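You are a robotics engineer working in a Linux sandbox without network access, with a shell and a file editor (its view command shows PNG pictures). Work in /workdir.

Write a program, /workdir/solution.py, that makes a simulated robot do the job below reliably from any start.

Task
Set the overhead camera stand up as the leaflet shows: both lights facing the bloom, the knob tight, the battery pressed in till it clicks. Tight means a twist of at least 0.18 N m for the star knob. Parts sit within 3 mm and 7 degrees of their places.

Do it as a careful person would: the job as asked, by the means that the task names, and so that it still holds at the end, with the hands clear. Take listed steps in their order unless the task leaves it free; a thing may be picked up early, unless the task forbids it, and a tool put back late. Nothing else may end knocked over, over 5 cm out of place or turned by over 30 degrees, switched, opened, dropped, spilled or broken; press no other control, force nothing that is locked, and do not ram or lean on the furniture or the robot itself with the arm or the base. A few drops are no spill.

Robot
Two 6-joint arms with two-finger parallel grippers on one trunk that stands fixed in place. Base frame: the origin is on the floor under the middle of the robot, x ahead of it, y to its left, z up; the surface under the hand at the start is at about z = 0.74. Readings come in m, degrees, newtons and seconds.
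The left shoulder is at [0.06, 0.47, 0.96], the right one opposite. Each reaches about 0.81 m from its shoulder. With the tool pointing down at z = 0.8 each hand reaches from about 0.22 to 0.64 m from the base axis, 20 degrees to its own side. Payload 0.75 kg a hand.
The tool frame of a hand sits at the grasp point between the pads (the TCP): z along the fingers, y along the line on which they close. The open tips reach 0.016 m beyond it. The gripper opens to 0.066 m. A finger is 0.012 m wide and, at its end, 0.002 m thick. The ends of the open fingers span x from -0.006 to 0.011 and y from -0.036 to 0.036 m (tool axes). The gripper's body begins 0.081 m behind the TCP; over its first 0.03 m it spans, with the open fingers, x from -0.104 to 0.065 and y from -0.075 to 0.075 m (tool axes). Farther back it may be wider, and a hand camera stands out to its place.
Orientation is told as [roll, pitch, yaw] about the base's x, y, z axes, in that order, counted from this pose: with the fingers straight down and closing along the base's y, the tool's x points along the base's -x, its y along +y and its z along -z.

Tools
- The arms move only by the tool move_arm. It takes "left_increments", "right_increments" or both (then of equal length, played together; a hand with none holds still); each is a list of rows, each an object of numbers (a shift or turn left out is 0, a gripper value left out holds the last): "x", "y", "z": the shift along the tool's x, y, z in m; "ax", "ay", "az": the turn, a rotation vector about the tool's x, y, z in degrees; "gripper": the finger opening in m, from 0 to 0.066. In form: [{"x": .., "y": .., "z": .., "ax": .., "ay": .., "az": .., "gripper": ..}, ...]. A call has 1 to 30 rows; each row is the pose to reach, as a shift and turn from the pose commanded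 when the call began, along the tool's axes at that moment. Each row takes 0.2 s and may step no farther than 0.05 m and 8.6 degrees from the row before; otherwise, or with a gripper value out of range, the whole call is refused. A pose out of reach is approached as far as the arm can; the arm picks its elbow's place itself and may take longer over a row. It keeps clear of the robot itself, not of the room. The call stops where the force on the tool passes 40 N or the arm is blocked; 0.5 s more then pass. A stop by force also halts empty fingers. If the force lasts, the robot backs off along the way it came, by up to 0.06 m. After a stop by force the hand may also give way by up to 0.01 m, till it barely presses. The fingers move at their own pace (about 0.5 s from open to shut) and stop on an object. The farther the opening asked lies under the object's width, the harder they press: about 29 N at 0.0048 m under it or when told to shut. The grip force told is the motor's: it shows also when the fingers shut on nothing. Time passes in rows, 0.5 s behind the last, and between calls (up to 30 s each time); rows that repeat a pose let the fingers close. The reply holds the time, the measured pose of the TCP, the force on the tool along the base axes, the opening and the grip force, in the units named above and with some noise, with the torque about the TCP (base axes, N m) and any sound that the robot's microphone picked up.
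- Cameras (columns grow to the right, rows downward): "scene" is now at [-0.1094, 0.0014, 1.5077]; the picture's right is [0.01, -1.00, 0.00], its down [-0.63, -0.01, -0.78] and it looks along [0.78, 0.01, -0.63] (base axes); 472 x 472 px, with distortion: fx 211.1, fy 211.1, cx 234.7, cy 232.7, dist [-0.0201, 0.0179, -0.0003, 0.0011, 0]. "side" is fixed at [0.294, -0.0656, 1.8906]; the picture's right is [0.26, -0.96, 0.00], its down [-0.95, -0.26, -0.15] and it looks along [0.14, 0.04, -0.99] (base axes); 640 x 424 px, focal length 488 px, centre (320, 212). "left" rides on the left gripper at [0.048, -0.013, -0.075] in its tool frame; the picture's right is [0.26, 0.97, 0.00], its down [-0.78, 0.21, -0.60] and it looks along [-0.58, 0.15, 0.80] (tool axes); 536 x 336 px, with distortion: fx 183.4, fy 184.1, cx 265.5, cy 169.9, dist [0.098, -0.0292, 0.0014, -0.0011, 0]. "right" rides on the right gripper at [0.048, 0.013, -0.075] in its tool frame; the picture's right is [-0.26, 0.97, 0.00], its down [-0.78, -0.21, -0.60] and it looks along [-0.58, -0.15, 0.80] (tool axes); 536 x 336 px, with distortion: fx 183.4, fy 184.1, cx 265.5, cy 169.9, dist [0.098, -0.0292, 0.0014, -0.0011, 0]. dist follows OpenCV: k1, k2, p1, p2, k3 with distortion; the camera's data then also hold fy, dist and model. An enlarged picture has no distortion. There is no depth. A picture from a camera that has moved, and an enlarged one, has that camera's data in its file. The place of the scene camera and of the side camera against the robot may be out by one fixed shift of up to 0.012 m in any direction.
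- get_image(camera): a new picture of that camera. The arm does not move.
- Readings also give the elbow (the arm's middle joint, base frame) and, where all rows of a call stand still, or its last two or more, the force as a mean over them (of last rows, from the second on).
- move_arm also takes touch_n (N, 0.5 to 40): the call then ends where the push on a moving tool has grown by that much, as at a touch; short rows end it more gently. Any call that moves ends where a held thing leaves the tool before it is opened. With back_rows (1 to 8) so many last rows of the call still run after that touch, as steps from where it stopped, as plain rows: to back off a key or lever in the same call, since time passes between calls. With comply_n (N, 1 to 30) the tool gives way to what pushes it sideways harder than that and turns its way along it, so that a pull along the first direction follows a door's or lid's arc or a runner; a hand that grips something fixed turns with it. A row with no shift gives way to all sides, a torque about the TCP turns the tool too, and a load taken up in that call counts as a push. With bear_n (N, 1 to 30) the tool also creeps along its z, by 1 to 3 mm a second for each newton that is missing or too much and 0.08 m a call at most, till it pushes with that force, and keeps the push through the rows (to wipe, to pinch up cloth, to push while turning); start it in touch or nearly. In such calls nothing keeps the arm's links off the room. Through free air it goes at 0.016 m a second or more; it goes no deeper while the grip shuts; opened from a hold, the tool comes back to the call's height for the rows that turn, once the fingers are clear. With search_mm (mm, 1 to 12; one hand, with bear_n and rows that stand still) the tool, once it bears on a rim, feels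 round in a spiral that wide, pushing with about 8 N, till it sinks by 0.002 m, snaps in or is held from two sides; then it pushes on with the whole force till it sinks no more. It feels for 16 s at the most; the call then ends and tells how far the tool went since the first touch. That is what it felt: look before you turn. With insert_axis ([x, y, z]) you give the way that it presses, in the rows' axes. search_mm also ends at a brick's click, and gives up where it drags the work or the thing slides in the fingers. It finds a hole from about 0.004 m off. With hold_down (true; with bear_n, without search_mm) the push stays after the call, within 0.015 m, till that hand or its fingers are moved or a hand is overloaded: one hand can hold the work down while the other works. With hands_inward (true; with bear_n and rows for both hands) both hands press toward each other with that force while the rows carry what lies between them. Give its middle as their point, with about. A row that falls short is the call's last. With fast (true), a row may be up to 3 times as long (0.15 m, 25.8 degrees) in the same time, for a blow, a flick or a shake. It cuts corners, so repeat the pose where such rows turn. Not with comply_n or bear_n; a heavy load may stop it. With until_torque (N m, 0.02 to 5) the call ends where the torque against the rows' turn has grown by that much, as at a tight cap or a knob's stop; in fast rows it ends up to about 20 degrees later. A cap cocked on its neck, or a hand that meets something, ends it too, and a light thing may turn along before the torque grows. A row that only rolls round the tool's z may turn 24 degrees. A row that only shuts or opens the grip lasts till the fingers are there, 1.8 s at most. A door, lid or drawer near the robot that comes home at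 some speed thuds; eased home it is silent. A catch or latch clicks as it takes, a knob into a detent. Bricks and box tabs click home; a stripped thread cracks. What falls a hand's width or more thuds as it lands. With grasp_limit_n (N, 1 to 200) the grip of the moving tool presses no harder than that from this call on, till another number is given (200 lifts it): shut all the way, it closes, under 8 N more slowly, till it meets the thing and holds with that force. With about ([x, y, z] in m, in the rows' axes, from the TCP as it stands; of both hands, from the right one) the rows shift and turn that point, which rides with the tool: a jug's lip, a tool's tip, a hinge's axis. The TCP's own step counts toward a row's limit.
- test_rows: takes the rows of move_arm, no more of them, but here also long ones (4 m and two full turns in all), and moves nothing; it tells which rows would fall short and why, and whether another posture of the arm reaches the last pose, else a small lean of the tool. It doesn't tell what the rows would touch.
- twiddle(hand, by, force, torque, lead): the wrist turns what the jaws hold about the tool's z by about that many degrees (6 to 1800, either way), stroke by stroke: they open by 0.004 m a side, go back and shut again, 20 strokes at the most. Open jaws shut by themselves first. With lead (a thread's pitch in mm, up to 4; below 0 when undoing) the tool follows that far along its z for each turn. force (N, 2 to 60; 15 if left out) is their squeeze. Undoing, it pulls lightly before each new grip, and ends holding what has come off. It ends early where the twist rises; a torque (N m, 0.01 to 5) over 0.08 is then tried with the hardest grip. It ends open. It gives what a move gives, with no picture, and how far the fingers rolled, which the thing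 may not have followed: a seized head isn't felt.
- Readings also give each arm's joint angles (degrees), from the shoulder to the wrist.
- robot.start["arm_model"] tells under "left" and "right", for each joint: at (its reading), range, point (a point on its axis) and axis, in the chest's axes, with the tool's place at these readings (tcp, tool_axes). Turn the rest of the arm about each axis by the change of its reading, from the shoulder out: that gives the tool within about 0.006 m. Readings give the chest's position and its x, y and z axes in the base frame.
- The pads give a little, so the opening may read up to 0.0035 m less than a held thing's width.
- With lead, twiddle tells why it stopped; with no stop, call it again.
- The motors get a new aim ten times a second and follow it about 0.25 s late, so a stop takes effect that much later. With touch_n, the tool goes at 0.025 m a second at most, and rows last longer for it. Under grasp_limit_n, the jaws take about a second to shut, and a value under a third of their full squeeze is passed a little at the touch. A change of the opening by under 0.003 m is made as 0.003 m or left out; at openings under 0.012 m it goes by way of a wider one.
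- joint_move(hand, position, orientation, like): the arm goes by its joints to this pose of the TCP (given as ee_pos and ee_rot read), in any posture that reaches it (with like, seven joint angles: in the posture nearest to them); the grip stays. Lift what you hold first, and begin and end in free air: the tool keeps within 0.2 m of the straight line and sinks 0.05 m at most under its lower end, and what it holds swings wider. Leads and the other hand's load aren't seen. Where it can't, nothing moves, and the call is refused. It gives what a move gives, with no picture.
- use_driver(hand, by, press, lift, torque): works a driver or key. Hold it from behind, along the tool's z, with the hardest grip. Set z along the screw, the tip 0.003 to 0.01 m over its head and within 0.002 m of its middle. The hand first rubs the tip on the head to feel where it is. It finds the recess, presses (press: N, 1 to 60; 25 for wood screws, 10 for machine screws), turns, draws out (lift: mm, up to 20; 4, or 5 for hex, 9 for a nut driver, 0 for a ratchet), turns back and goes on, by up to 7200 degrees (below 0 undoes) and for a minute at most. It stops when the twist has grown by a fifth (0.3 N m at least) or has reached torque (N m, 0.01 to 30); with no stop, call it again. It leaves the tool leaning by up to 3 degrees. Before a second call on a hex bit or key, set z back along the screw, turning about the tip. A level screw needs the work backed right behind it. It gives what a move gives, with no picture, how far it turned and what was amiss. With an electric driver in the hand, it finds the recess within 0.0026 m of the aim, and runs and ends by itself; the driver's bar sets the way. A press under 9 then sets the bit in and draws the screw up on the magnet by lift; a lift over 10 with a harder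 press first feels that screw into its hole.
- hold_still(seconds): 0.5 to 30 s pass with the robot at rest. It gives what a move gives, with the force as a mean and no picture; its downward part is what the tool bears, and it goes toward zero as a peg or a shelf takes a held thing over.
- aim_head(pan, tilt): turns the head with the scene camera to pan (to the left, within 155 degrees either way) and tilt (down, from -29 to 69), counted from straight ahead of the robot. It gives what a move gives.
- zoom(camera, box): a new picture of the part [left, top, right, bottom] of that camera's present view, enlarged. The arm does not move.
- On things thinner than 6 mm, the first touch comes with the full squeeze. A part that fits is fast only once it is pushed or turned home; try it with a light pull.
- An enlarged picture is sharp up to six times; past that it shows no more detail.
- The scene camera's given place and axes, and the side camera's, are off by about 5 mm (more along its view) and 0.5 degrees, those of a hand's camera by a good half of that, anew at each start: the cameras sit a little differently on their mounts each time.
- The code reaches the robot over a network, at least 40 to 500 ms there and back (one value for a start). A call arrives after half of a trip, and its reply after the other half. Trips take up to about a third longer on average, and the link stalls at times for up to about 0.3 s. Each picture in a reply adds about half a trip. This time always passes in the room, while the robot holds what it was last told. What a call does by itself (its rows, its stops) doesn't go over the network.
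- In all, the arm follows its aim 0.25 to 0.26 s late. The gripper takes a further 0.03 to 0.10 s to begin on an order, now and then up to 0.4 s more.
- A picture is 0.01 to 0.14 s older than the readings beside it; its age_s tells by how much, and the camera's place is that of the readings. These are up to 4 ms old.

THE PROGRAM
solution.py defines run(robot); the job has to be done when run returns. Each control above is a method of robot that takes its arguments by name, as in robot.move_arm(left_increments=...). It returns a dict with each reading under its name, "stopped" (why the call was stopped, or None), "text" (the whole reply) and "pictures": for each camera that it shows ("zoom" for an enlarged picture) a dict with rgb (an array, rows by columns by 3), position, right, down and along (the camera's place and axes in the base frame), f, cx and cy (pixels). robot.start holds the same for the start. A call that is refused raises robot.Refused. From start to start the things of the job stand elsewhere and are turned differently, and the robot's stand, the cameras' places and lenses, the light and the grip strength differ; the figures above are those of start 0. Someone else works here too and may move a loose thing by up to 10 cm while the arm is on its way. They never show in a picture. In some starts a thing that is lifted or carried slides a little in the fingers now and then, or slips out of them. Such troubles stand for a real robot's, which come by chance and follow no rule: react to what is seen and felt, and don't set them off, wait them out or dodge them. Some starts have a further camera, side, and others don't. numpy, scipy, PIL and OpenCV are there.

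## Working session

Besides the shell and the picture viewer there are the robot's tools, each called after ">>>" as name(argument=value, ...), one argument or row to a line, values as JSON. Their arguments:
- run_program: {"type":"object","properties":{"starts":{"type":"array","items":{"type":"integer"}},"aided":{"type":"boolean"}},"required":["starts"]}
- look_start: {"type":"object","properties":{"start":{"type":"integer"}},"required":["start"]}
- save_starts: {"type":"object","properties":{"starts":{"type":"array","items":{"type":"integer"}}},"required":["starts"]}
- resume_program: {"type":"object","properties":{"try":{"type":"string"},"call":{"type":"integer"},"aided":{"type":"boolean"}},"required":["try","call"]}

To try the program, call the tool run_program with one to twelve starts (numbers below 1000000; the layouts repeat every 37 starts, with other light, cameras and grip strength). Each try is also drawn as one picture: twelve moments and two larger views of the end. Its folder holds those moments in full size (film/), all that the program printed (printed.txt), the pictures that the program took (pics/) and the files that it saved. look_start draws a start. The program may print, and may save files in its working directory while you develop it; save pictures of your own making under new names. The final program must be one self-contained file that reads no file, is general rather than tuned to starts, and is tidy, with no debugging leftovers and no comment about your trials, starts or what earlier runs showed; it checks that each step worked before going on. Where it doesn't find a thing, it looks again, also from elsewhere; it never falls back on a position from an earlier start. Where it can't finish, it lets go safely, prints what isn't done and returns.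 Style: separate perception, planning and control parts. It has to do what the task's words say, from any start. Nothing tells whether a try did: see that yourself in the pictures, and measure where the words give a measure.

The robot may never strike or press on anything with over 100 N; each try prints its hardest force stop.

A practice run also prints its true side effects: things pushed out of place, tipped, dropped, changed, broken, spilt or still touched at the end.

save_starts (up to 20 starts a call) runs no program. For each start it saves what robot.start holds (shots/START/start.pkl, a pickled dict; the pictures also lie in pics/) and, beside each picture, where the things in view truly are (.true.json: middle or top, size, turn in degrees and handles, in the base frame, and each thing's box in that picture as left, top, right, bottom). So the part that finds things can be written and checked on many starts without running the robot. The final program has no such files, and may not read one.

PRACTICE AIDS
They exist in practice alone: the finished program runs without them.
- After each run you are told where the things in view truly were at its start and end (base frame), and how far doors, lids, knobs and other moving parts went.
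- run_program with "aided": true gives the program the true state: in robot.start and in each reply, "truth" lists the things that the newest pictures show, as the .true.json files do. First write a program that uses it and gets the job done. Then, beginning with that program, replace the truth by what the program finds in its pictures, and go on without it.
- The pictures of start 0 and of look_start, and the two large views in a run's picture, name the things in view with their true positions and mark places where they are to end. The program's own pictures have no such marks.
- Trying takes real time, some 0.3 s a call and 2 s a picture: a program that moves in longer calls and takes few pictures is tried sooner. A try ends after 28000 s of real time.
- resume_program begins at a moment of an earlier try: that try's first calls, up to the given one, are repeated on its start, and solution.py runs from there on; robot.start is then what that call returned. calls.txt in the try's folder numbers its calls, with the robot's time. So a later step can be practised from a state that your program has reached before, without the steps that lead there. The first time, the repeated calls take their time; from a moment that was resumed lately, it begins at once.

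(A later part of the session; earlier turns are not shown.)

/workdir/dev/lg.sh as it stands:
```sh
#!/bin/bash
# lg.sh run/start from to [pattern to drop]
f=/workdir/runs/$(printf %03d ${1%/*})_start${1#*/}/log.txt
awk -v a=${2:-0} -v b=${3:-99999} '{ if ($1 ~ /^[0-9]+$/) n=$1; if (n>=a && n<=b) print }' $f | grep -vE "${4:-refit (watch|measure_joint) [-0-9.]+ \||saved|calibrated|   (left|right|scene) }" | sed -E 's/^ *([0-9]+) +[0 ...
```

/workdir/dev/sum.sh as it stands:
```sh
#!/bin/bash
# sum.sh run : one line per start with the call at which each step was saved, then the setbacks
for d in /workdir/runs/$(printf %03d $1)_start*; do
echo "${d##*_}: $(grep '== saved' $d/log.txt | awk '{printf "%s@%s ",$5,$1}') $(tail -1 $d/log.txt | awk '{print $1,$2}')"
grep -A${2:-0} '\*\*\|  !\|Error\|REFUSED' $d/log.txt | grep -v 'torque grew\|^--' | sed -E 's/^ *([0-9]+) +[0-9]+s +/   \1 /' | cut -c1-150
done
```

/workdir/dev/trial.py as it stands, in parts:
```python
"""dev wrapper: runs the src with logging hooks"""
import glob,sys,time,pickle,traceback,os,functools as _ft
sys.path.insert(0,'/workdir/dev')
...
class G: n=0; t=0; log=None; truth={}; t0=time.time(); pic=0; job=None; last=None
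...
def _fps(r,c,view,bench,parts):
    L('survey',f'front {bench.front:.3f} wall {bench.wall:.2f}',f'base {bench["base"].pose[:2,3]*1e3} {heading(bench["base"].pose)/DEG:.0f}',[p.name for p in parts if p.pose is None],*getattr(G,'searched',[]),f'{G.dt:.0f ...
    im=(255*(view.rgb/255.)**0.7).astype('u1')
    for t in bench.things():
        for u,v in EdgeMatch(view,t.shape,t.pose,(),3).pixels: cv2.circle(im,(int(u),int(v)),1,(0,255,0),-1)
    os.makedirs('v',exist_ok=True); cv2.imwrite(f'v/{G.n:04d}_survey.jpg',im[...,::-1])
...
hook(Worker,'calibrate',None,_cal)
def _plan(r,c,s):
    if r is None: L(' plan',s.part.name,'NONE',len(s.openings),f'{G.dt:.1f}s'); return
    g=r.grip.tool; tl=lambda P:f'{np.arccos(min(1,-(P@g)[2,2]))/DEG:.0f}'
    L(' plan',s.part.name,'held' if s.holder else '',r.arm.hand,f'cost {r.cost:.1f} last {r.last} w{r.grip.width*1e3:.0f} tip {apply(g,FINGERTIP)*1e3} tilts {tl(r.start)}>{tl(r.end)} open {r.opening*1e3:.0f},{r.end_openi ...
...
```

>>> run_program(
  starts=[0,1,6,7,11,14,15,16,17,18,19,20],
  aided=true,
)

```text
start 0: the program ran to its end; ended at 1732 s after 980 calls; force stops 0; side effects: none; picture: runs/034_start0/film.png
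truly, at the start (base frame, m): camera stand base middle [0.498, 0.038, 0.762], turned 106.0 degrees; turntable plinth middle [0.392, 0.296, 0.768], turned -98.0 degrees; sample bloom middle [0.403, 0.381, 0.769], turned -98.0 degrees; mini panel light middle [0.574, -0.221, 0.791], turned -87.0 degrees; mini panel light middle [0.549, -0.379, 0.766], turned 138.0 degrees; square column middle [0.575, 0.307, 0.845], turned -98.0 degrees; boom arm middle [0.449, 0.462, 0.772], turned 97.0 degrees; counterweight middle [0.476, 0.26, 0.768], turned 136.0 degrees; cube camera middle [0.456, -0.436, 0.763], turned 34.0 degrees; microphone middle [0.368, -0.435, 0.75], turned 82.0 degrees; star knob middle [0.482, 0.365, 0.771], turned -98.0 degrees; camera battery middle [0.508, -0.208, 0.765], turned -107.0 degrees; stand parts board middle [0.501, 0.357, 0.764], turned -98.0 degrees; camera gear board middle [0.507, -0.285, 0.753], turned -87.0 degrees
truly, at the end (base frame, m): camera stand base middle [0.394, -0.008, 0.762], turned -13.0 degrees; turntable plinth middle [0.386, -0.046, 0.76], turned 169.0 degrees; sample bloom middle [0.386, -0.046, 0.781], turned -57.0 degrees; mini panel light middle [0.478, -0.067, 0.799], turned 168.0 degrees; mini panel light middle [0.293, -0.026, 0.799], turned -13.0 degrees; square column middle [0.408, 0.055, 0.837], turned -13.0 degrees; boom arm middle [0.402, 0.026, 0.914], turned -12.0 degrees; counterweight middle [0.419, 0.108, 0.923], turned 101.0 degrees; cube camera middle [0.386, -0.049, 0.919], turned 168.0 degrees; microphone middle [0.397, 0.002, 0.93], turned -179.0 degrees; star knob middle [0.407, 0.053, 0.926], turned -78.0 degrees; camera battery middle [0.386, -0.049, 0.942], turned 167.0 degrees

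start 1: the program did not end by itself; ended at 33 s after 19 calls; force stops 0; side effects: none; picture: runs/034_start1/film.png
truly, at the start (base frame, m): camera stand base middle [0.565, 0.109, 0.762], turned -138.0 degrees; turntable plinth middle [0.401, 0.351, 0.768], turned -84.0 degrees; sample bloom middle [0.392, 0.436, 0.769], turned -84.0 degrees; mini panel light middle [0.372, -0.155, 0.755], turned -176.0 degrees; mini panel light middle [0.499, -0.403, 0.748], turned 50.0 degrees; square column middle [0.576, 0.404, 0.845], turned -84.0 degrees; boom arm middle [0.436, 0.584, 0.768], turned 159.0 degrees; counterweight middle [0.535, 0.339, 0.768], turned -89.0 degrees; cube camera middle [0.481, -0.146, 0.767], turned -85.0 degrees; microphone middle [0.393, -0.386, 0.75], turned -74.0 degrees; star knob middle [0.499, 0.403, 0.771], turned -121.0 degrees; camera battery middle [0.355, -0.421, 0.747], turned 7.0 degrees; stand parts board middle [0.493, 0.436, 0.764], turned -84.0 degrees; camera gear board middle [0.549, -0.197, 0.753], turned -86.0 degrees
truly, at the end (base frame, m): camera stand base middle [0.565, 0.109, 0.762], turned -138.0 degrees; turntable plinth middle [0.401, 0.351, 0.768], turned -84.0 degrees; sample bloom middle [0.392, 0.436, 0.769], turned -84.0 degrees; mini panel light middle [0.372, -0.155, 0.755], turned -176.0 degrees; mini panel light middle [0.499, -0.403, 0.748], turned 50.0 degrees; square column middle [0.576, 0.404, 0.845], turned -84.0 degrees; boom arm middle [0.436, 0.584, 0.768], turned 159.0 degrees; counterweight middle [0.535, 0.339, 0.768], turned -89.0 degrees; cube camera middle [0.481, -0.146, 0.767], turned -85.0 degrees; microphone middle [0.393, -0.386, 0.75], turned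 -74.0 degrees; star knob middle [0.499, 0.403, 0.771], turned -121.0 degrees; camera battery middle [0.355, -0.421, 0.747], turned 7.0 degrees

start 6: the program ran to its end; ended at 1960 s after 1065 calls; force stops 0; side effects: none; picture: runs/034_start6/film.png
truly, at the start (base frame, m): camera stand base middle [0.554, 0.052, 0.762], turned 102.0 degrees; turntable plinth middle [0.364, 0.359, 0.768], turned -85.0 degrees; sample bloom middle [0.356, 0.444, 0.769], turned -85.0 degrees; mini panel light middle [0.609, -0.381, 0.748], turned 174.0 degrees; mini panel light middle [0.335, -0.164, 0.766], turned 110.0 degrees; square column middle [0.54, 0.41, 0.845], turned -85.0 degrees; boom arm middle [0.374, 0.573, 0.768], turned 119.0 degrees; counterweight middle [0.632, 0.344, 0.757], turned -91.0 degrees; cube camera middle [0.306, -0.29, 0.763], turned 16.0 degrees; microphone middle [0.43, -0.376, 0.75], turned 82.0 degrees; star knob middle [0.493, 0.344, 0.771], turned 64.0 degrees; camera battery middle [0.304, -0.356, 0.747], turned 125.0 degrees; camera gear board middle [0.467, -0.225, 0.753], turned -88.0 degrees; stand parts board middle [0.457, 0.443, 0.764], turned -85.0 degrees
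truly, at the end (base frame, m): camera stand base middle [0.396, 0.02, 0.762], turned -29.0 degrees; turntable plinth middle [0.376, -0.015, 0.76], turned 114.0 degrees; sample bloom middle [0.376, -0.015, 0.781], turned -43.0 degrees; mini panel light middle [0.293, 0.031, 0.799], turned -29.0 degrees; mini panel light middle [0.46, -0.06, 0.799], turned 151.0 degrees; square column middle [0.426, 0.076, 0.837], turned -119.0 degrees; boom arm middle [0.412, 0.051, 0.914], turned -29.0 degrees; counterweight middle [0.453, 0.124, 0.923], turned -97.0 degrees; cube camera middle [0.374, -0.017, 0.919], turned 152.0 degrees; microphone middle [0.4, 0.029, 0.93], turned 84.0 degrees; star knob middle [0.426, 0.074, 0.926], turned 159.0 degrees; camera battery middle [0.373, -0.017, 0.942], turned -28.0 degrees

start 7: the program ran to its end; ended at 3136 s after 1664 calls; force stops 0; side effects: rig weight is still touched; picture: runs/034_start7/film.png
truly, at the start (base frame, m): camera stand base middle [0.452, 0.024, 0.762], turned -83.0 degrees; turntable plinth middle [0.363, 0.284, 0.768], turned -85.0 degrees; sample bloom middle [0.356, 0.369, 0.769], turned -85.0 degrees; mini panel light middle [0.379, -0.451, 0.748], turned -5.0 degrees; mini panel light middle [0.503, -0.456, 0.748], turned -35.0 degrees; square column middle [0.54, 0.333, 0.845], turned -85.0 degrees; boom arm middle [0.425, 0.479, 0.772], turned -67.0 degrees; counterweight middle [0.617, 0.306, 0.759], turned -56.0 degrees; cube camera middle [0.437, -0.224, 0.767], turned -79.0 degrees; microphone middle [0.319, -0.373, 0.75], turned 2.0 degrees; star knob middle [0.59, 0.393, 0.771], turned -75.0 degrees; camera battery middle [0.496, -0.36, 0.765], turned 109.0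 degrees; camera gear board middle [0.511, -0.265, 0.753], turned -79.0 degrees
truly, at the end (base frame, m): camera stand base middle [0.385, 0.033, 0.762], turned -28.0 degrees; turntable plinth middle [0.366, -0.002, 0.76], turned -96.0 degrees; sample bloom middle [0.365, -0.002, 0.781], turned 3.0 degrees; mini panel light middle [0.282, 0.042, 0.799], turned -28.0 degrees; mini panel light middle [0.449, -0.047, 0.799], turned 152.0 degrees; square column middle [0.415, 0.089, 0.837], turned 62.0 degrees; boom arm middle [0.401, 0.064, 0.914], turned -29.0 degrees; counterweight middle [0.229, 0.519, 1.151], turned -23.0 degrees; cube camera middle [0.437, -0.224, 0.767], turned -79.0 degrees; microphone middle [0.319, -0.373, 0.75], turned 2.0 degrees; star knob middle [0.414, 0.088, 0.926], turned 44.0 degrees; camera battery middle [0.496, -0.36, 0.765], turned 109.0 degrees

start 11: the program ran to its end; ended at 1683 s after 982 calls; force stops 0; side effects: none; picture: runs/034_start11/film.png
truly, at the start (base frame, m): camera stand base middle [0.461, 0.03, 0.762], turned -60.0 degrees; turntable plinth middle [0.305, 0.265, 0.768], turned -90.0 degrees; sample bloom middle [0.305, 0.35, 0.769], turned -90.0 degrees; mini panel light middle [0.494, -0.225, 0.791], turned -91.0 degrees; mini panel light middle [0.275, -0.101, 0.748], turned 164.0 degrees; square column middle [0.485, 0.3, 0.845], turned -90.0 degrees; boom arm middle [0.402, 0.42, 0.772], turned -90.0 degrees; counterweight middle [0.384, 0.489, 0.75], turned 15.0 degrees; cube camera middle [0.291, -0.427, 0.764], turned -118.0 degrees; microphone middle [0.531, -0.426, 0.77], turned -128.0 degrees; star knob middle [0.491, 0.236, 0.771], turned -94.0 degrees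; camera battery middle [0.308, -0.228, 0.765], turned -108.0 degrees; stand parts board middle [0.405, 0.34, 0.764], turned -90.0 degrees; camera gear board middle [0.423, -0.284, 0.753], turned -91.0 degrees
truly, at the end (base frame, m): camera stand base middle [0.353, -0.019, 0.762], turned -8.0 degrees; turntable plinth middle [0.347, -0.058, 0.76], turned 20.0 degrees; sample bloom middle [0.347, -0.058, 0.781], turned -8.0 degrees; mini panel light middle [0.442, -0.071, 0.799], turned 172.0 degrees; mini panel light middle [0.253, -0.046, 0.799], turned -8.0 degrees; square column middle [0.361, 0.044, 0.837], turned -98.0 degrees; boom arm middle [0.357, 0.016, 0.914], turned -8.0 degrees; counterweight middle [0.369, 0.099, 0.923], turned -95.0 degrees; cube camera middle [0.346, -0.061, 0.919], turned -8.0 degrees; microphone middle [0.353, -0.009, 0.93], turned 125.0 degrees; star knob middle [0.361, 0.043, 0.926], turned -78.0 degrees; camera battery middle [0.345, -0.062, 0.942], turned 171.0 degrees

start 14: the program ran to its end; ended at 1540 s after 916 calls; force stops 0; side effects: none; picture: runs/034_start14/film.png
truly, at the start (base frame, m): camera stand base middle [0.517, -0.066, 0.762], turned 8.0 degrees; turntable plinth middle [0.403, 0.235, 0.768], turned -86.0 degrees; sample bloom middle [0.397, 0.32, 0.769], turned -86.0 degrees; mini panel light middle [0.622, -0.328, 0.791], turned -90.0 degrees; mini panel light middle [0.614, -0.561, 0.748], turned 122.0 degrees; square column middle [0.58, 0.284, 0.845], turned -86.0 degrees; boom arm middle [0.421, 0.441, 0.77], turned -76.0 degrees; counterweight middle [0.666, 0.289, 0.757], turned -82.0 degrees; cube camera middle [0.502, -0.544, 0.763], turned 143.0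 degrees; microphone middle [0.413, -0.515, 0.75], turned -151.0 degrees; star knob middle [0.552, 0.217, 0.771], turned -25.0 degrees; camera battery middle [0.582, -0.446, 0.765], turned 25.0 degrees; stand parts board middle [0.497, 0.318, 0.764], turned -86.0 degrees; camera gear board middle [0.552, -0.388, 0.753], turned -90.0 degrees
truly, at the end (base frame, m): camera stand base middle [0.404, -0.005, 0.762], turned -12.0 degrees; turntable plinth middle [0.396, -0.044, 0.76], turned -166.0 degrees; sample bloom middle [0.396, -0.044, 0.781], turned 168.0 degrees; mini panel light middle [0.488, -0.064, 0.799], turned 168.0 degrees; mini panel light middle [0.303, -0.024, 0.799], turned -12.0 degrees; square column middle [0.418, 0.057, 0.837], turned -12.0 degrees; boom arm middle [0.411, 0.03, 0.914], turned -13.0 degrees; counterweight middle [0.429, 0.111, 0.923], turned -18.0 degrees; cube camera middle [0.395, -0.047, 0.919], turned 167.0 degrees; microphone middle [0.406, 0.005, 0.93], turned 51.0 degrees; star knob middle [0.417, 0.056, 0.926], turned 59.0 degrees; camera battery middle [0.395, -0.047, 0.942], turned 167.0 degrees

start 15: the program ran to its end; ended at 2050 s after 1176 calls; force stops 0; side effects: none; picture: runs/034_start15/film.png
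truly, at the start (base frame, m): camera stand base middle [0.443, 0.092, 0.762], turned 155.0 degrees; turntable plinth middle [0.305, 0.315, 0.768], turned -90.0 degrees; sample bloom middle [0.305, 0.4, 0.769], turned -90.0 degrees; mini panel light middle [0.488, -0.143, 0.791], turned -84.0 degrees; mini panel light middle [0.466, -0.388, 0.748], turned 0.0 degrees; square column middle [0.485, 0.35, 0.845], turned -90.0 degrees; boom arm middle [0.402, 0.47, 0.772], turned -90.0 degrees; counterweight middle [0.38, 0.315, 0.768], turned -90.0 degrees; cube camera middle [0.317, -0.396, 0.763], turned -139.0 degrees; microphone middle [0.47, -0.347, 0.751], turned -64.0 degrees; star knob middle [0.535, 0.284, 0.771], turned -110.0 degrees; camera battery middle [0.348, -0.136, 0.765], turned -116.0 degrees; camera gear board middle [0.424, -0.21, 0.753], turned -84.0 degrees; stand parts board middle [0.405, 0.39, 0.764], turned -90.0 degrees
truly, at the end (base frame, m): camera stand base middle [0.374, 0.031, 0.762], turned -33.0 degrees; turntable plinth middle [0.352, -0.002, 0.76], turned -31.0 degrees; sample bloom middle [0.352, -0.002, 0.781], turned -28.0 degrees; mini panel light middle [0.432, -0.054, 0.799], turned 147.0 degrees; mini panel light middle [0.273, 0.049, 0.799], turned -33.0 degrees; square column middle [0.408, 0.085, 0.837], turned -123.0 degrees; boom arm middle [0.393, 0.061, 0.914], turned -33.0 degrees; counterweight middle [0.438, 0.131, 0.923], turned -117.0 degrees; cube camera middle [0.351, -0.005, 0.919], turned 147.0 degrees; microphone middle [0.379, 0.039, 0.93], turned 70.0 degrees; star knob middle [0.407, 0.083, 0.926], turned -43.0 degrees; camera battery middle [0.351, -0.005, 0.942], turned -34.0 degrees

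start 16: the program ran to its end; ended at 1900 s after 959 calls; force stops 0; side effects: none; picture: runs/034_start16/film.png
truly, at the start (base frame, m): camera stand base middle [0.55, 0.086, 0.762], turned -92.0 degrees; turntable plinth middle [0.348, 0.377, 0.768], turned -96.0 degrees; sample bloom middle [0.358, 0.462, 0.769], turned -96.0 degrees; mini panel light middle [0.551, -0.184, 0.791], turned -93.0 degrees; mini panel light middle [0.481, -0.403, 0.748], turned -93.0 degrees; square column middle [0.531, 0.392, 0.845], turned -96.0 degrees; boom arm middle [0.463, 0.52, 0.772], turned -96.0 degrees; counterweight middle [0.423, 0.369, 0.768], turned -96.0 degrees; cube camera middle [0.306, -0.228, 0.763], turned 6.0 degrees; microphone middle [0.383, -0.412, 0.75], turned 38.0 degrees; star knob middle [0.506, 0.33, 0.771], turned 32.0 degrees; camera battery middle [0.38, -0.304, 0.765], turned 12.0 degrees; stand parts board middle [0.456, 0.441, 0.764], turned -96.0 degrees; camera gear board middle [0.478, -0.24, 0.753], turned -93.0 degrees
truly, at the end (base frame, m): camera stand base middle [0.364, -0.009, 0.762], turned 1.0 degrees; turntable plinth middle [0.365, -0.048, 0.76], turned 79.0 degrees; sample bloom middle [0.365, -0.048, 0.781], turned -30.0 degrees; mini panel light middle [0.46, -0.047, 0.799], turned -179.0 degrees; mini panel light middle [0.27, -0.051, 0.799], turned 1.0 degrees; square column middle [0.363, 0.055, 0.837], turned 1.0 degrees; boom arm middle [0.363, 0.026, 0.914], turned 0.0 degrees; counterweight middle [0.362, 0.11, 0.923], turned -127.0 degrees; cube camera middle [0.363, -0.052, 0.919], turned 0.0 degrees; microphone middle [0.363, 0.002, 0.93], turned -172.0 degrees; star knob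 middle [0.363, 0.054, 0.926], turned 73.0 degrees; camera battery middle [0.363, -0.052, 0.942], turned -180.0 degrees

start 17: the program ran to its end; ended at 1051 s after 627 calls; force stops 0; side effects: none; picture: runs/034_start17/film.png
truly, at the start (base frame, m): camera stand base middle [0.567, -0.044, 0.762], turned -167.0 degrees; turntable plinth middle [0.408, 0.222, 0.768], turned -85.0 degrees; sample bloom middle [0.401, 0.307, 0.769], turned -85.0 degrees; mini panel light middle [0.613, -0.248, 0.791], turned -87.0 degrees; mini panel light middle [0.376, -0.425, 0.748], turned 85.0 degrees; square column middle [0.585, 0.272, 0.845], turned -85.0 degrees; boom arm middle [0.426, 0.453, 0.767], turned 141.0 degrees; counterweight middle [0.525, 0.199, 0.768], turned 84.0 degrees; cube camera middle [0.481, -0.509, 0.763], turned -11.0 degrees; microphone middle [0.614, -0.496, 0.75], turned -61.0 degrees; star knob middle [0.498, 0.327, 0.771], turned -47.0 degrees; camera battery middle [0.52, -0.259, 0.765], turned 99.0 degrees; camera gear board middle [0.546, -0.312, 0.753], turned -87.0 degrees; stand parts board middle [0.501, 0.305, 0.764], turned -85.0 degrees
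truly, at the end (base frame, m): camera stand base middle [0.407, -0.005, 0.762], turned -18.0 degrees; turntable plinth middle [0.395, -0.043, 0.76], turned -51.0 degrees; sample bloom middle [0.395, -0.043, 0.781], turned -73.0 degrees; mini panel light middle [0.485, -0.073, 0.799], turned 162.0 degrees; mini panel light middle [0.304, -0.013, 0.799], turned -19.0 degrees; square column middle [0.427, 0.056, 0.837], turned -108.0 degrees; boom arm middle [0.418, 0.028, 0.912], turned -18.0 degrees; counterweight middle [0.525, 0.199, 0.768], turned 84.0 degrees; cube camera middle [0.481, -0.509, 0.763], turned -11.0 degrees; microphone middle [0.614, -0.496, 0.75], turned -61.0 degrees; star knob middle [0.498, 0.327, 0.771], turned -47.0 degrees; camera battery middle [0.52, -0.26, 0.765], turned 99.0 degrees

start 18: the program did not end by itself; ended at 31 s after 19 calls; force stops 0; side effects: none; picture: runs/034_start18/film.png
truly, at the start (base frame, m): camera stand base middle [0.442, 0.006, 0.762], turned -102.0 degrees; turntable plinth middle [0.303, 0.228, 0.768], turned -88.0 degrees; sample bloom middle [0.3, 0.313, 0.769], turned -88.0 degrees; mini panel light middle [0.484, -0.452, 0.748], turned -151.0 degrees; mini panel light middle [0.217, -0.208, 0.787], turned -134.0 degrees; square column middle [0.482, 0.269, 0.845], turned -88.0 degrees; boom arm middle [0.395, 0.386, 0.772], turned -88.0 degrees; counterweight middle [0.378, 0.231, 0.768], turned -88.0 degrees; cube camera middle [0.37, -0.277, 0.767], turned -80.0 degrees; microphone middle [0.381, -0.402, 0.777], turned -80.0 degrees; star knob middle [0.403, 0.291, 0.771], turned -72.0 degrees; camera battery middle [0.333, -0.5, 0.747], turned -85.0 degrees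; camera gear board middle [0.443, -0.321, 0.753], turned -80.0 degrees; stand parts board middle [0.4, 0.307, 0.764], turned -88.0 degrees
truly, at the end (base frame, m): camera stand base middle [0.442, 0.006, 0.762], turned -102.0 degrees; turntable plinth middle [0.303, 0.228, 0.768], turned -88.0 degrees; sample bloom middle [0.3, 0.313, 0.769], turned -88.0 degrees; mini panel light middle [0.484, -0.452, 0.748], turned -151.0 degrees; mini panel light middle [0.217, -0.208, 0.787], turned -134.0 degrees; square column middle [0.482, 0.269, 0.845], turned -88.0 degrees; boom arm middle [0.395, 0.386, 0.772], turned -88.0 degrees; counterweight middle [0.378, 0.231, 0.768], turned -88.0 degrees; cube camera middle [0.37, -0.277, 0.767], turned -80.0 degrees; microphone middle [0.381, -0.402, 0.777], turned -80.0 degrees; star knob middle [0.403, 0.291, 0.771], turned -72.0 degrees; camera battery middle [0.333, -0.5, 0.747], turned -85.0 degrees

start 19: the program ran to its end; ended at 1542 s after 803 calls; force stops 0; side effects: none; picture: runs/034_start19/film.png
truly, at the start (base frame, m): camera stand base middle [0.471, 0.102, 0.762], turned 18.0 degrees; turntable plinth middle [0.355, 0.315, 0.768], turned -90.0 degrees; sample bloom middle [0.355, 0.4, 0.769], turned -90.0 degrees; mini panel light middle [0.548, -0.147, 0.791], turned -89.0 degrees; mini panel light middle [0.48, -0.4, 0.748], turned -48.0 degrees; square column middle [0.535, 0.35, 0.845], turned -90.0 degrees; boom arm middle [0.452, 0.47, 0.772], turned -90.0 degrees; counterweight middle [0.478, 0.535, 0.75], turned -81.0 degrees; cube camera middle [0.306, -0.164, 0.763], turned 84.0 degrees; microphone middle [0.365, -0.42, 0.75], turned -165.0 degrees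; star knob middle [0.413, 0.537, 0.753], turned 57.0 degrees; camera battery middle [0.388, -0.231, 0.765], turned 45.0 degrees; camera gear board middle [0.479, -0.208, 0.753], turned -89.0 degrees; stand parts board middle [0.455, 0.39, 0.764], turned -90.0 degrees
truly, at the end (base frame, m): camera stand base middle [0.379, -0.001, 0.762], turned -14.0 degrees; turntable plinth middle [0.369, -0.039, 0.76], turned 22.0 degrees; sample bloom middle [0.368, -0.039, 0.781], turned -28.0 degrees; mini panel light middle [0.461, -0.063, 0.799], turned 166.0 degrees; mini panel light middle [0.277, -0.017, 0.799], turned -15.0 degrees; square column middle [0.394, 0.061, 0.837], turned -104.0 degrees; boom arm middle [0.387, 0.033, 0.914], turned -14.0 degrees; counterweight middle [0.407, 0.114, 0.923], turned 157.0 degrees; cube camera middle [0.367, -0.043, 0.919], turned 166.0 degrees; microphone middle [0.381, 0.008, 0.93], turned 65.0 degrees; star knob middle [0.394, 0.059, 0.926], turned 6.0 degrees; camera battery middle [0.367, -0.043, 0.942], turned 165.0 degrees

start 20: the program ran to its end; ended at 1583 s after 901 calls; force stops 0; side effects: none; picture: runs/034_start20/film.png
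truly, at the start (base frame, m): camera stand base middle [0.54, -0.001, 0.762], turned 34.0 degrees; turntable plinth middle [0.402, 0.28, 0.768], turned -95.0 degrees; sample bloom middle [0.409, 0.365, 0.769], turned -95.0 degrees; mini panel light middle [0.479, -0.409, 0.766], turned 88.0 degrees; mini panel light middle [0.395, -0.232, 0.772], turned 136.0 degrees; square column middle [0.584, 0.301, 0.845], turned -95.0 degrees; boom arm middle [0.477, 0.478, 0.77], turned -120.0 degrees; counterweight middle [0.674, 0.315, 0.757], turned -89.0 degrees; cube camera middle [0.565, -0.427, 0.765], turned -22.0 degrees; microphone middle [0.356, -0.335, 0.75], turned -176.0 degrees; star knob middle [0.498, 0.244, 0.771], turned -40.0 degrees; camera battery middle [0.45, -0.304, 0.765], turned -111.0 degrees; camera gear board middle [0.521, -0.296, 0.753], turned -91.0 degrees; stand parts board middle [0.508, 0.347, 0.764], turned -95.0 degrees
truly, at the end (base frame, m): camera stand base middle [0.407, 0.003, 0.762], turned -21.0 degrees; turntable plinth middle [0.393, -0.034, 0.76], turned -60.0 degrees; sample bloom middle [0.393, -0.033, 0.781], turned -66.0 degrees; mini panel light middle [0.304, 0.0, 0.799], turned -21.0 degrees; mini panel light middle [0.482, -0.068, 0.799], turned 159.0 degrees; square column middle [0.43, 0.062, 0.837], turned -111.0 degrees; boom arm middle [0.419, 0.036, 0.914], turned -23.0 degrees; counterweight middle [0.452, 0.113, 0.923], turned 46.0 degrees; cube camera middle [0.39, -0.036, 0.919], turned -22.0 degrees; microphone middle [0.41, 0.013, 0.93], turned 75.0 degrees; star knob middle [0.43, 0.061, 0.926], turned 51.0 degrees; camera battery middle [0.39, -0.036, 0.942], turned 159.0 degrees
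```

```bash
cd /workdir; dev/sum.sh 34; cat runs/034_start1/printed.txt runs/034_start18/printed.txt | tail -20; cat runs/034_start1/log.txt | tail -5; tail -3 runs/034_start1/calls.txt
```

```text
start0: base@217 s0@269 s1@327 s2@385 s3@445 s4@501 s5@586 s6@754 s7@801 s8@859 s9@911 s10@956  980 1121s
   657 ** Setback: the knob is not in its place.
   684 ** inspect knob True
   908 ! heard: snap
   968 ** inspect light True
   977 ** inspect light True
   980 ** left: []
start1:  18 93s
start11: base@149 s0@210 s1@311 s2@363 s3@436 s4@485 s5@599 s6@739 s7@784 s8@830 s9@881 s10@962  982 1096s
   878 ! heard: snap
   977 ** inspect light True
   982 ** left: []
start14: base@119 s0@179 s1@267 s2@323 s3@426 s4@500 s5@560 s6@683 s7@747 s8@798 s9@851 s10@899  916 1053s
   848 ! heard: snap
   912 ** inspect light True
   916 ** left: []
start15: base@259 s0@303 s1@378 s2@429 s3@562 s4@614 s5@697 s6@962 s7@1006 s8@1059 s9@1111 s10@1168  1176 1322s
   861 ! stopped in row 3 (left hand): the held thing left the tool; the commanded pose is now the measured one
   862 ** Setback: the left arm stopped in row 3 (left hand): the held thing left the tool; the commanded pose is now the measured one.
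   889 ** inspect knob True
   910 ! stopped in row 3 (left hand): the held thing left the tool; the commanded pose is now the measured one
   911 ** Setback: the left arm stopped in row 3 (left hand): the held thing left the tool; the commanded pose is now the measured one.
   937 ** inspect knob True
   1108 ! heard: snap
   1176 ** left: []
start16: base@148 s0@235 s1@314 s2@362 s3@432 s4@480 s5@571 s6@715 s7@758 s8@809 s9@860 s10@933  959 1164s
   857 ! heard: snap
   944 ** inspect light True
   954 ** inspect counterweight True
   959 ** left: []
start17: base@204 s0@260 s1@343 s2@395 s3@448 s4@511 s5@561  627 788s
   569 ** blockers of knob []
   569 ** Setback: there is no way to grip the knob.
   588 ** blockers of knob []
   588 ** Setback: there is no way to grip the knob.
   607 ** blockers of knob []
   607 ** Setback: there is no way to grip the knob.
   626 ** blockers of knob []
   626 ** Setback: there is no way to grip the knob.
   627 ** left: ['knob', 'counterweight', 'camera', 'battery', 'microphone']
start18:  18 74s
start19: base@145 s0@193 s1@258 s2@313 s3@360 s4@405 s5@464 s6@589 s7@638 s8@686 s9@735 s10@785  803 1084s
   100 ** Setback: the base is not where it was.
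   732 ! heard: snap
   798 ** inspect light True
   803 ** left: []
start20: base@147 s0@193 s1@276 s2@329 s3@380 s4@441 s5@490 s6@663 s7@736 s8@783 s9@843 s10@893  901 1039s
   840 ! heard: snap
   901 ** left: []
start6: base@173 s0@262 s1@324 s2@375 s3@474 s4@533 s5@624 s6@836 s7@886 s8@935 s9@1010 s10@1057  1065 1259s
   1007 ! heard: snap
   1065 ** left: []
start7: base@121 s0@165 s1@514 s2@597 s3@868 s4@1127 s5@1201 s6@1475  1664 1862s
   273 ! left hand out of reach, approached as far as the arm can: row 8 (row 8: joint 2 at its end (1 is at the shoulder); short by 0.004 m and 1.0 d
   283 ! left hand out of reach, approached as far as the arm can: row 4 (row 4: joint 2 at its end (1 is at the shoulder); short by 0.004 m and 0.0 d
   292 ! left hand out of reach, approached as far as the arm can: row 5 (row 5: joint 2 at its end (1 is at the shoulder); short by 0.004 m and 0.0 d
   298 ! left hand out of reach, approached as far as the arm can: row 1 (row 1: joint 2 at its end (1 is at the shoulder); short by 0.011 m and 1.0 d
   303 ** Setback: the left hand cannot reach its goal.
   355 ** Setback: the fingers did not close on the bloom as they should.
   889 ** Setback: the fingers did not close on the column as they should.
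   1354 ! left hand out of reach, approached as far as the arm can: row 1 (row 1: the arm is stretched; short by 0.0 m and 4.0 degrees)
   1380 ! left hand out of reach, approached as far as the arm can: row 1 (row 1: the arm can't take that pose from this posture; short by 0.0 m and 3
   1381 ** Setback: the knob does not get tight.
   1404 ** inspect knob True
   1521 ** Setback: the counterweight or its place does not show.
   1548 ** Setback: there is no room to put the counterweight down.
   1570 ** Setback: there is no room to put the counterweight down.
   1580 ** Setback: _plan() takes 3 positional arguments but 4 were given.
   1580 ** Error Traceback (most recent call last):
    if after: after(r,c,*a,**k)
TypeError: _plan() takes 3 positional arguments but 4 were given
   1590 ** Setback: _plan() takes 3 positional arguments but 4 were given.
   1590 ** Error Traceback (most recent call last):
    if after: after(r,c,*a,**k)
TypeError: _plan() takes 3 positional arguments but 4 were given
   1622 ** Setback: _plan() takes 3 positional arguments but 4 were given.
   1622 ** Error Traceback (most recent call last):
    if after: after(r,c,*a,**k)
TypeError: _plan() takes 3 positional arguments but 4 were given
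   1654 ** Setback: _plan() takes 3 positional arguments but 4 were given.
   1654 ** Error Traceback (most recent call last):
    if after: after(r,c,*a,**k)
TypeError: _plan() takes 3 positional arguments but 4 were given
   1664 ** Setback: _plan() takes 3 positional arguments but 4 were given.
   1664 ** Error Traceback (most recent call last):
    if after: after(r,c,*a,**k)
TypeError: _plan() takes 3 positional arguments but 4 were given
   1664 ** left: ['counterweight', 'camera', 'battery', 'microphone']
  18   93s survey front 0.310 wall -0.64 base [573.4 108. ] -138 [] boom1.2 plin1.9 bloo1.7 knob1.0 colu0.6 coun1.6 came1.5 batt1.5 ligh1.4 ligh1.1 micr1.3 70s
17 16.8 s zoom
18 17.3 s zoom
19 32.5 s zoom
```

```bash
cd /workdir; ls -la runs/034_start1 runs/034_start18; cat runs/034_start1/printed.txt; tail -3 runs/034_start18/log.txt; free -m; cat /sys/fs/cgroup/memory.max /sys/fs/cgroup/memory.events /sys/fs/cgroup/memory.peak 2>/dev/null; dmesg 2>/dev/null | tail -5; nproc; df -h /workdir | tail -1
```

```text
runs/034_start1:
total 832
drwxr-xr-x  5 agent agent   4096 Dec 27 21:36 .
drwxr-xr-x 81 agent agent   4096 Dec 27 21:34 ..
-rw-r--r--  1 agent agent    301 Jan  1  1970 calls.txt
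drwxr-xr-x  2 agent agent   4096 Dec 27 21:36 film
-rw-r--r--  1 agent agent 812729 Jan  1  1970 film.png
-rw-r--r--  1 agent agent    160 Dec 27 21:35 log.txt
-rw-r--r--  1 agent agent    528 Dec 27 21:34 moves.txt
drwxr-xr-x  2 agent agent   4096 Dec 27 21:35 pics
-rw-r--r--  1 agent agent      0 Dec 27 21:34 printed.txt
-rw-r--r--  1 agent agent   1117 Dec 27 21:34 solution.py
drwxr-xr-x  2 agent agent   4096 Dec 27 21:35 v

runs/034_start18:
total 768
drwxr-xr-x  5 agent agent   4096 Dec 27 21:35 .
drwxr-xr-x 81 agent agent   4096 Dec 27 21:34 ..
-rw-r--r--  1 agent agent    302 Jan  1  1970 calls.txt
drwxr-xr-x  2 agent agent   4096 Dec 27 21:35 film
-rw-r--r--  1 agent agent 747484 Jan  1  1970 film.png
-rw-r--r--  1 agent agent    160 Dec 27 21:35 log.txt
-rw-r--r--  1 agent agent    522 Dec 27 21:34 moves.txt
drwxr-xr-x  2 agent agent   4096 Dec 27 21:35 pics
-rw-r--r--  1 agent agent      0 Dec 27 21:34 printed.txt
-rw-r--r--  1 agent agent   1117 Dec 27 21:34 solution.py
drwxr-xr-x  2 agent agent   4096 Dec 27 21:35 v
  18   74s survey front 0.218 wall -0.75 base [440.6   3.3] -102 [] boom1.6 plin1.8 bloo1.7 knob1.1 colu0.7 coun1.9 came1.6 batt1.5 ligh1.1 ligh0.5 micr1.1 59s
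               total        used        free      shared  buff/cache   available
Mem:            3984         383        3516          13         334        3601
Swap:              0           0           0
2
/dev/vda        252G  9.8G   72G  13% /
```

```bash
cd /workdir; python3 - <<'EOF'
import re
s=open('dev/trial.py').read()
s=s.replace("def _plan(r,c,s):","def _plan(r,c,s,*a):")
s=s.replace("f'{G.dt:.0f}s'); G.searched=[]","f'{G.dt:.0f}s',f'{resource.getrusage(0).ru_maxrss/1024:.0f}MB'); G.searched=[]").replace("import glob,sys,","import resource,glob,sys,")
open('dev/trial.py','w').write(s)
EOF
dev/lg.sh 34/17 505 590; echo; dev/lg.sh 34/15 697 962
```

```text
511 joint column [0.4 -0.2 0.8] [-0.0 -0.7 0.3] entry 35 gap 0.0 [err [1.5 -1.6 1.] tilt 1/0]
511 == step boom
511 route 3 1.5s
519 find boom 1.35 s0.92 moved [0.5 -0.1 -0.8] 2.8s [err [-0.0 -1.5 0.2] tilt 9/8]
519 plan boom left cost 3.6 last True w48 tip [0.0 17.3 2.] tilts 6>7 open 62,62 to [419.5 29.3 900.4] st 2 chk 6 0.1s
526 hold boom gap 47.3/48 [0.7 -0.3 0.0 0.0 -0.1 -0.1]
529 refit measure_load 0.91 | boom s0.89 n488 d[2.0 0.6 0.1 -0.2 -0.5 0.] [err [0.6 -1.1 0.4] tilt 9/9]
529 plan boom held left cost 3.0 last True w47 tip [1.3 19.1 1.9] tilts 6>7 open 0,61 to [419.5 29.3 900.4] st 2 chk 2 0.0s
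538 rock column [-0.1 0.2 0.3 0.1 0.1 -1.5] 0.6s
538 joint boom [1.7 -0.2 35.1] [-0.2 -0.0 1.7] entry 11 gap 47.3 [err [1.9 -0.4 1.3] tilt 1/1]
542 rock column [0.0 -0.2 -0.1 -0.2 0.4 0.1] 0.0s
542 joint boom [1.3 -1.2 20.1] [0.2 -0.6 -0.] entry 11 gap 47.3 [err [1.4 -0.0 0.6] tilt 1/1]
552 rock column [-0.1 0.1 -0.3 -0.1 0.3 -0.2] 0.0s
552 joint boom [-0.0 -0.1 0.9] [0.2 0.1 0.] entry 11 gap 47.3 [err [1.6 -0.1 1.2] tilt 0/0]
561 rock column [0.1 0.1 -0.1 0.8 -0.1 -0.] 0.2s
561 joint boom [0.0 0.2 1.9] [3.5 -1.2 1.5] entry 11 gap 0.0 [err [1.9 -0.0 1.7] tilt 5/5]
561 == step knob
569 find knob 0.96 s0.80 moved [-0.1 -0.9 0.3] 1.2s [err [1.2 -1.2 0.7] tilt 1/0]
569 plan knob NONE 16 1.0s
569 plan knob NONE 16 1.1s
569 ** blockers of knob []
569 ** Setback: there is no way to grip the knob.
582 survey front 0.302 wall -0.74 base [408.9 -6.] -18 [] 0s
582 == step knob
588 find knob 0.92 s0.82 moved [-0.2 0.2 1.1] 2.3s [err [1.0 -1.0 1.8] tilt 0/0]
588 plan knob NONE 16 1.8s
588 plan knob NONE 16 1.1s
588 ** blockers of knob []
588 ** Setback: there is no way to grip the knob.

697 rock column [0.4 0.4 -0.0 1.7 -1.2 0.] 0.2s
697 joint boom [1.8 4.7 0.4] [2.0 -0.7 1.3] entry 11 gap 0.0 [err [4.0 2.4 1.5] tilt 5/5]
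697 == step knob
706 find knob 1.04 s0.82 moved [-22.2 21.1 1.] 1.4s [err [3.0 3.1 1.7] tilt 1/0]
706 plan knob left cost 3.2 last True w30 tip [-3.0 0.0 15.] tilts 1>3 open 44,44 to [399.2 81.6 913.2] st 2 chk 2 0.0s
712 hold knob gap 30.4/30 [0.0 -0.1 -1.0 0.1 0.2 0.1]
715 refit measure_load 0.80 | knob s0.80 n278 d[-0.1 -0.6 -0.8 0.2 -0.2 -0.1] [err [2.6 2.9 1.9] tilt 2/1]
715 plan knob held left cost 3.2 last True w30 tip [-3.0 0.6 15.8] tilts 2>3 open 0,44 to [399.2 81.6 913.2] st 2 chk 2 0.0s
725 rock column [0.0 -0.5 -0.1 -0.9 0.7 -0.4] 0.3s
725 joint knob [0.2 -5.4 39.2] [1.5 -0.4 0.4] entry 13 gap 30.4 [err [3.8 3.7 2.8] tilt 4/3]
729 rock column [-0.0 -0.1 -0.2 0.2 0.6 -0.1] 0.4s
729 joint knob [-1.6 -2.6 20.7] [-0.1 -0.9 0.6] entry 13 gap 30.4 [err [3.3 3.5 2.4] tilt 3/3]
742 rock column [-0.1 0.0 -0.0 0.3 0.8 -0.5] 0.2s
742 joint knob [-2.5 -0.2 6.2] [0.6 -0.4 0.7] entry 13 gap 30.4 [err [3.7 3.5 3.] tilt 2/1]
752 rock column [0.0 -0.2 -0.0 0.2 0.4 -0.4] 0.2s
752 joint knob [-3.0 -0.9 6.8] [-0.7 0.6 2.7] entry 13 gap 0.0 [err [4.4 3.0 3.6] tilt 1/1]
798 ! stopped in row 10 (left hand): the torque grew by the amount asked; the commanded pose is now the measured one
822 ! stopped in row 3 (left hand): the torque grew by the amount asked; the commanded pose is now the measured one
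845 ! stopped in row 3 (left hand): the torque grew by the amount asked; the commanded pose is now the measured one
861 ! stopped in row 3 (left hand): the held thing left the tool; the commanded pose is now the measured one
862 ** Setback: the left arm stopped in row 3 (left hand): the held thing left the tool; the commanded pose is now the measured one.
882 survey front 0.226 wall -0.64 base [376.8 33.7] -32 [] 0s
882 == step knob
889 rock column [-1.2 -1.0 -0.1 -1.0 -0.7 1.1] 0.2s
889 refit measure_joint 0.99 REGAIN | knob s0.80 n466 d[4.9 -0.3 -7.8 0.4 1.0 -31.] | column s0.58 n166 d[0.2 -1.0 -0.0 -0.4 0.0 -0.] [err [3.1 3.7 1.5] tilt 1/0]
889 joint knob [0.5 1.5 -1.] [0.3 1.6 -28.3] entry 13 gap 0.0 [err [3.1 3.7 1.5] tilt 1/0]
889 ** inspect knob True
894 ! stopped in row 2 (left hand): the torque grew by the amount asked; the commanded pose is now the measured one
910 ! stopped in row 3 (left hand): the held thing left the tool; the commanded pose is now the measured one
911 ** Setback: the left arm stopped in row 3 (left hand): the held thing left the tool; the commanded pose is now the measured one.
931 survey front 0.226 wall -0.64 base [376.8 33.7] -32 [] 1s
931 == step knob
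937 rock column [-0.0 -0.0 -0.0 -0.4 0.1 0.5] 0.2s
937 joint knob [0.4 1.0 -0.8] [0.6 1.0 25.1] entry 13 gap 0.0 [err [3.7 3.2 1.7] tilt 1/0]
937 ** inspect knob True
945 ! stopped in row 3 (left hand): the torque grew by the amount asked; the commanded pose is now the measured one
962 == step counterweight
```

```bash
cd /workdir; dev/lg.sh 34/7 0 360 | cut -c1-190
```

```text
16 survey front 0.258 wall -0.69 base [460.3 26.8] -83 [] boom1.4 plin1.9 bloo1.7 knob1.1 colu0.7 coun1.2 came1.6 batt1.5 ligh1.5 ligh1.5 micr1.2 60s
92 survey front 0.246 wall -0.69 base [443.9 24.7] -83 [] plin1.9 bloo1.7 knob1.1 colu0.7 coun1.2 came1.6 batt1.5 ligh1.5 ligh1.4 micr1.2 31s
92 slide 8 [383.9 14.7] -33 awk [101.0 0.5] 6s
92 drag left w35 tilt 22 [-60.0 -10.0 0.0 0.0 0.0 50.]
101 hold base gap 34.4/35 [-0.2 3.4 -1.1 0.1 0.3 0.2]
121 survey front 0.246 wall -0.69 base [376.4 18.1] -35 [] 2s
121 slide 1 [376.4 18.1] -35 awk [1.3 1.3] 5s
121 == step plinth
128 find plinth 1.54 s0.96 moved [0.4 -0.9 -0.5] 0.7s [err [-8.7 0.7 -0.1] tilt 0/0]
128 plan plinth left cost 3.1 last True w56 tip [0.0 0.0 5.] tilts 0>0 open 66,66 to [353.3 -14.5 750.] st 2 chk 2 0.1s
136 hold plinth gap 55.0/56 [0.0 0.3 -0.2 0.2 -0.2 0.3]
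139 refit measure_load 1.25 | plinth s0.92 n187 d[-0.8 -0.0 0.8 0.5 -0.1 -0.] [err [-10.2 0.8 0.9] tilt 1/0]
139 plan plinth held left cost 3.0 last True w55 tip [-0.4 0.6 4.1] tilts 0>1 open 0,66 to [353.3 -14.5 750.] st 2 chk 2 0.0s
140 lookout False 3.3s
144 joint plinth [0.9 -0.4 28.5] [0.3 -0.1 -0.] entry 6 gap 55.0 [err [-8.6 0.3 1.9] tilt 0/0]
147 joint plinth [1.0 0.7 12.7] [0.1 -0.2 0.] entry 6 gap 55.0 [err [-8.8 -0.1 2.2] tilt 0/0]
157 joint plinth [-1.0 -0.7 0.7] [-0.1 -0.1 0.] entry 6 gap 55.0 [err [-8.1 0.1 2.1] tilt 0/0]
165 joint plinth [-0.9 -0.6 0.9] [-0.1 -0.4 0.] entry 6 gap 0.0 [err [-7.8 0.1 2.6] tilt 0/0]
165 == step bloom
174 find boom 0.36 s0.66 moved [-13.7 -5.9 -3.] 3.0s [err [-4.3 3.1 -0.7] tilt 0/0]
174 find bloom 1.51 s0.70 moved [-0.5 -1.8 0.4] 1.0s [err [-9.5 0.9 0.6] tilt 1/0]
174 plan bloom left cost 3.1 last True w44 tip [0.0 1.6 30.2] tilts 15>15 open 58,58 to [353.2 -14.9 759.6] st 2 chk 2 0.0s
180 hold bloom gap 44.0/44 [-1.1 0.1 -0.2 -0.2 0.3 -0.1]
183 refit measure_load 1.24 | bloom s0.94 n125 d[0.5 -0.0 -0.1 2.8 -3.6 -0.] [err [-8.7 1.2 3.4] tilt 5/1]
183 plan bloom held left cost 3.1 last True w44 tip [0.3 1.8 30.4] tilts 15>18 open 0,58 to [353.2 -14.9 759.6] st 2 chk 2 0.0s
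196 joint bloom [1.0 -1.2 35.1] [-5.5 0.6 -0.] entry 13 gap 44.0 [err [-7.7 0.1 2.8] tilt 5/4]
205 joint bloom [-1.3 0.7 16.9] [1.5 0.7 0.] entry 13 gap 44.0 [err [-7.2 0.3 1.6] tilt 2/1]
217 joint bloom [2.2 -1.6 13.4] [-1.1 -3.3 -0.] entry 13 gap 43.8 [err [-7.5 0.6 1.] tilt 3/4]
228 joint bloom [1.4 0.2 18.5] [-0.5 -0.6 -0.] entry 13 gap 43.8 [err [-8.1 0.1 2.2] tilt 1/1]
255 joint bloom [-5.6 -1.4 8.4] [4.5 -0.1 0.] entry 13 gap 42.7 [err [-12.0 -2.1 -2.] tilt 5/27]
266 stalk turned 31
266 joint bloom [7.3 16.3 25.5] [12.3 -27.4 -0.1] entry 13 gap 42.7 [err [-8.5 -0.1 -0.1] tilt 30/28]
273 ! left hand out of reach, approached as far as the arm can: row 8 (row 8: joint 2 at its end (1 is at the shoulder); short by 0.004 m and 1.0 degrees)
283 ! left hand out of reach, approached as far as the arm can: row 4 (row 4: joint 2 at its end (1 is at the shoulder); short by 0.004 m and 0.0 degrees)
292 ! left hand out of reach, approached as far as the arm can: row 5 (row 5: joint 2 at its end (1 is at the shoulder); short by 0.004 m and 0.0 degrees)
298 ! left hand out of reach, approached as far as the arm can: row 1 (row 1: joint 2 at its end (1 is at the shoulder); short by 0.011 m and 1.0 degrees)
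301 joint bloom [-20.4 9.5 0.3] [4.2 -7.7 -0.1] entry 13 gap 42.4 [err [-13.8 -3.7 -7.] tilt 9/46]
303 ** Setback: the left hand cannot reach its goal.
313 plan bloom held left cost 3.3 last True w42 tip [0.2 4.8 26.1] tilts 52>9 open 0,56 to [450.9 170.8 741.] st 209 chk 2 0.4s
316 stalk turned 22
316 refit measure_load 1.11 | bloom s0.79 n153 d[0.3 0.4 7.3 -10.8 -22.9 3.] [err [-7.9 1.2 -3.] tilt 73/84]
336 survey front 0.246 wall -0.69 base [377.4 17.7] -35 [] bloo1.5 1s
336 == step bloom
342 find bloom 1.23 s0.82 moved [0.3 -4.6 -0.4] 1.9s [err [-8.2 0.1 -0.4] tilt 55/53]
342 plan bloom left cost 3.4 last True w44 tip [0.0 -4.2 31.8] tilts 10>45 open 58,58 to [353.5 -16.4 758.4] st 2 chk 2 0.0s
355 ** Setback: the fingers did not close on the bloom as they should.
```

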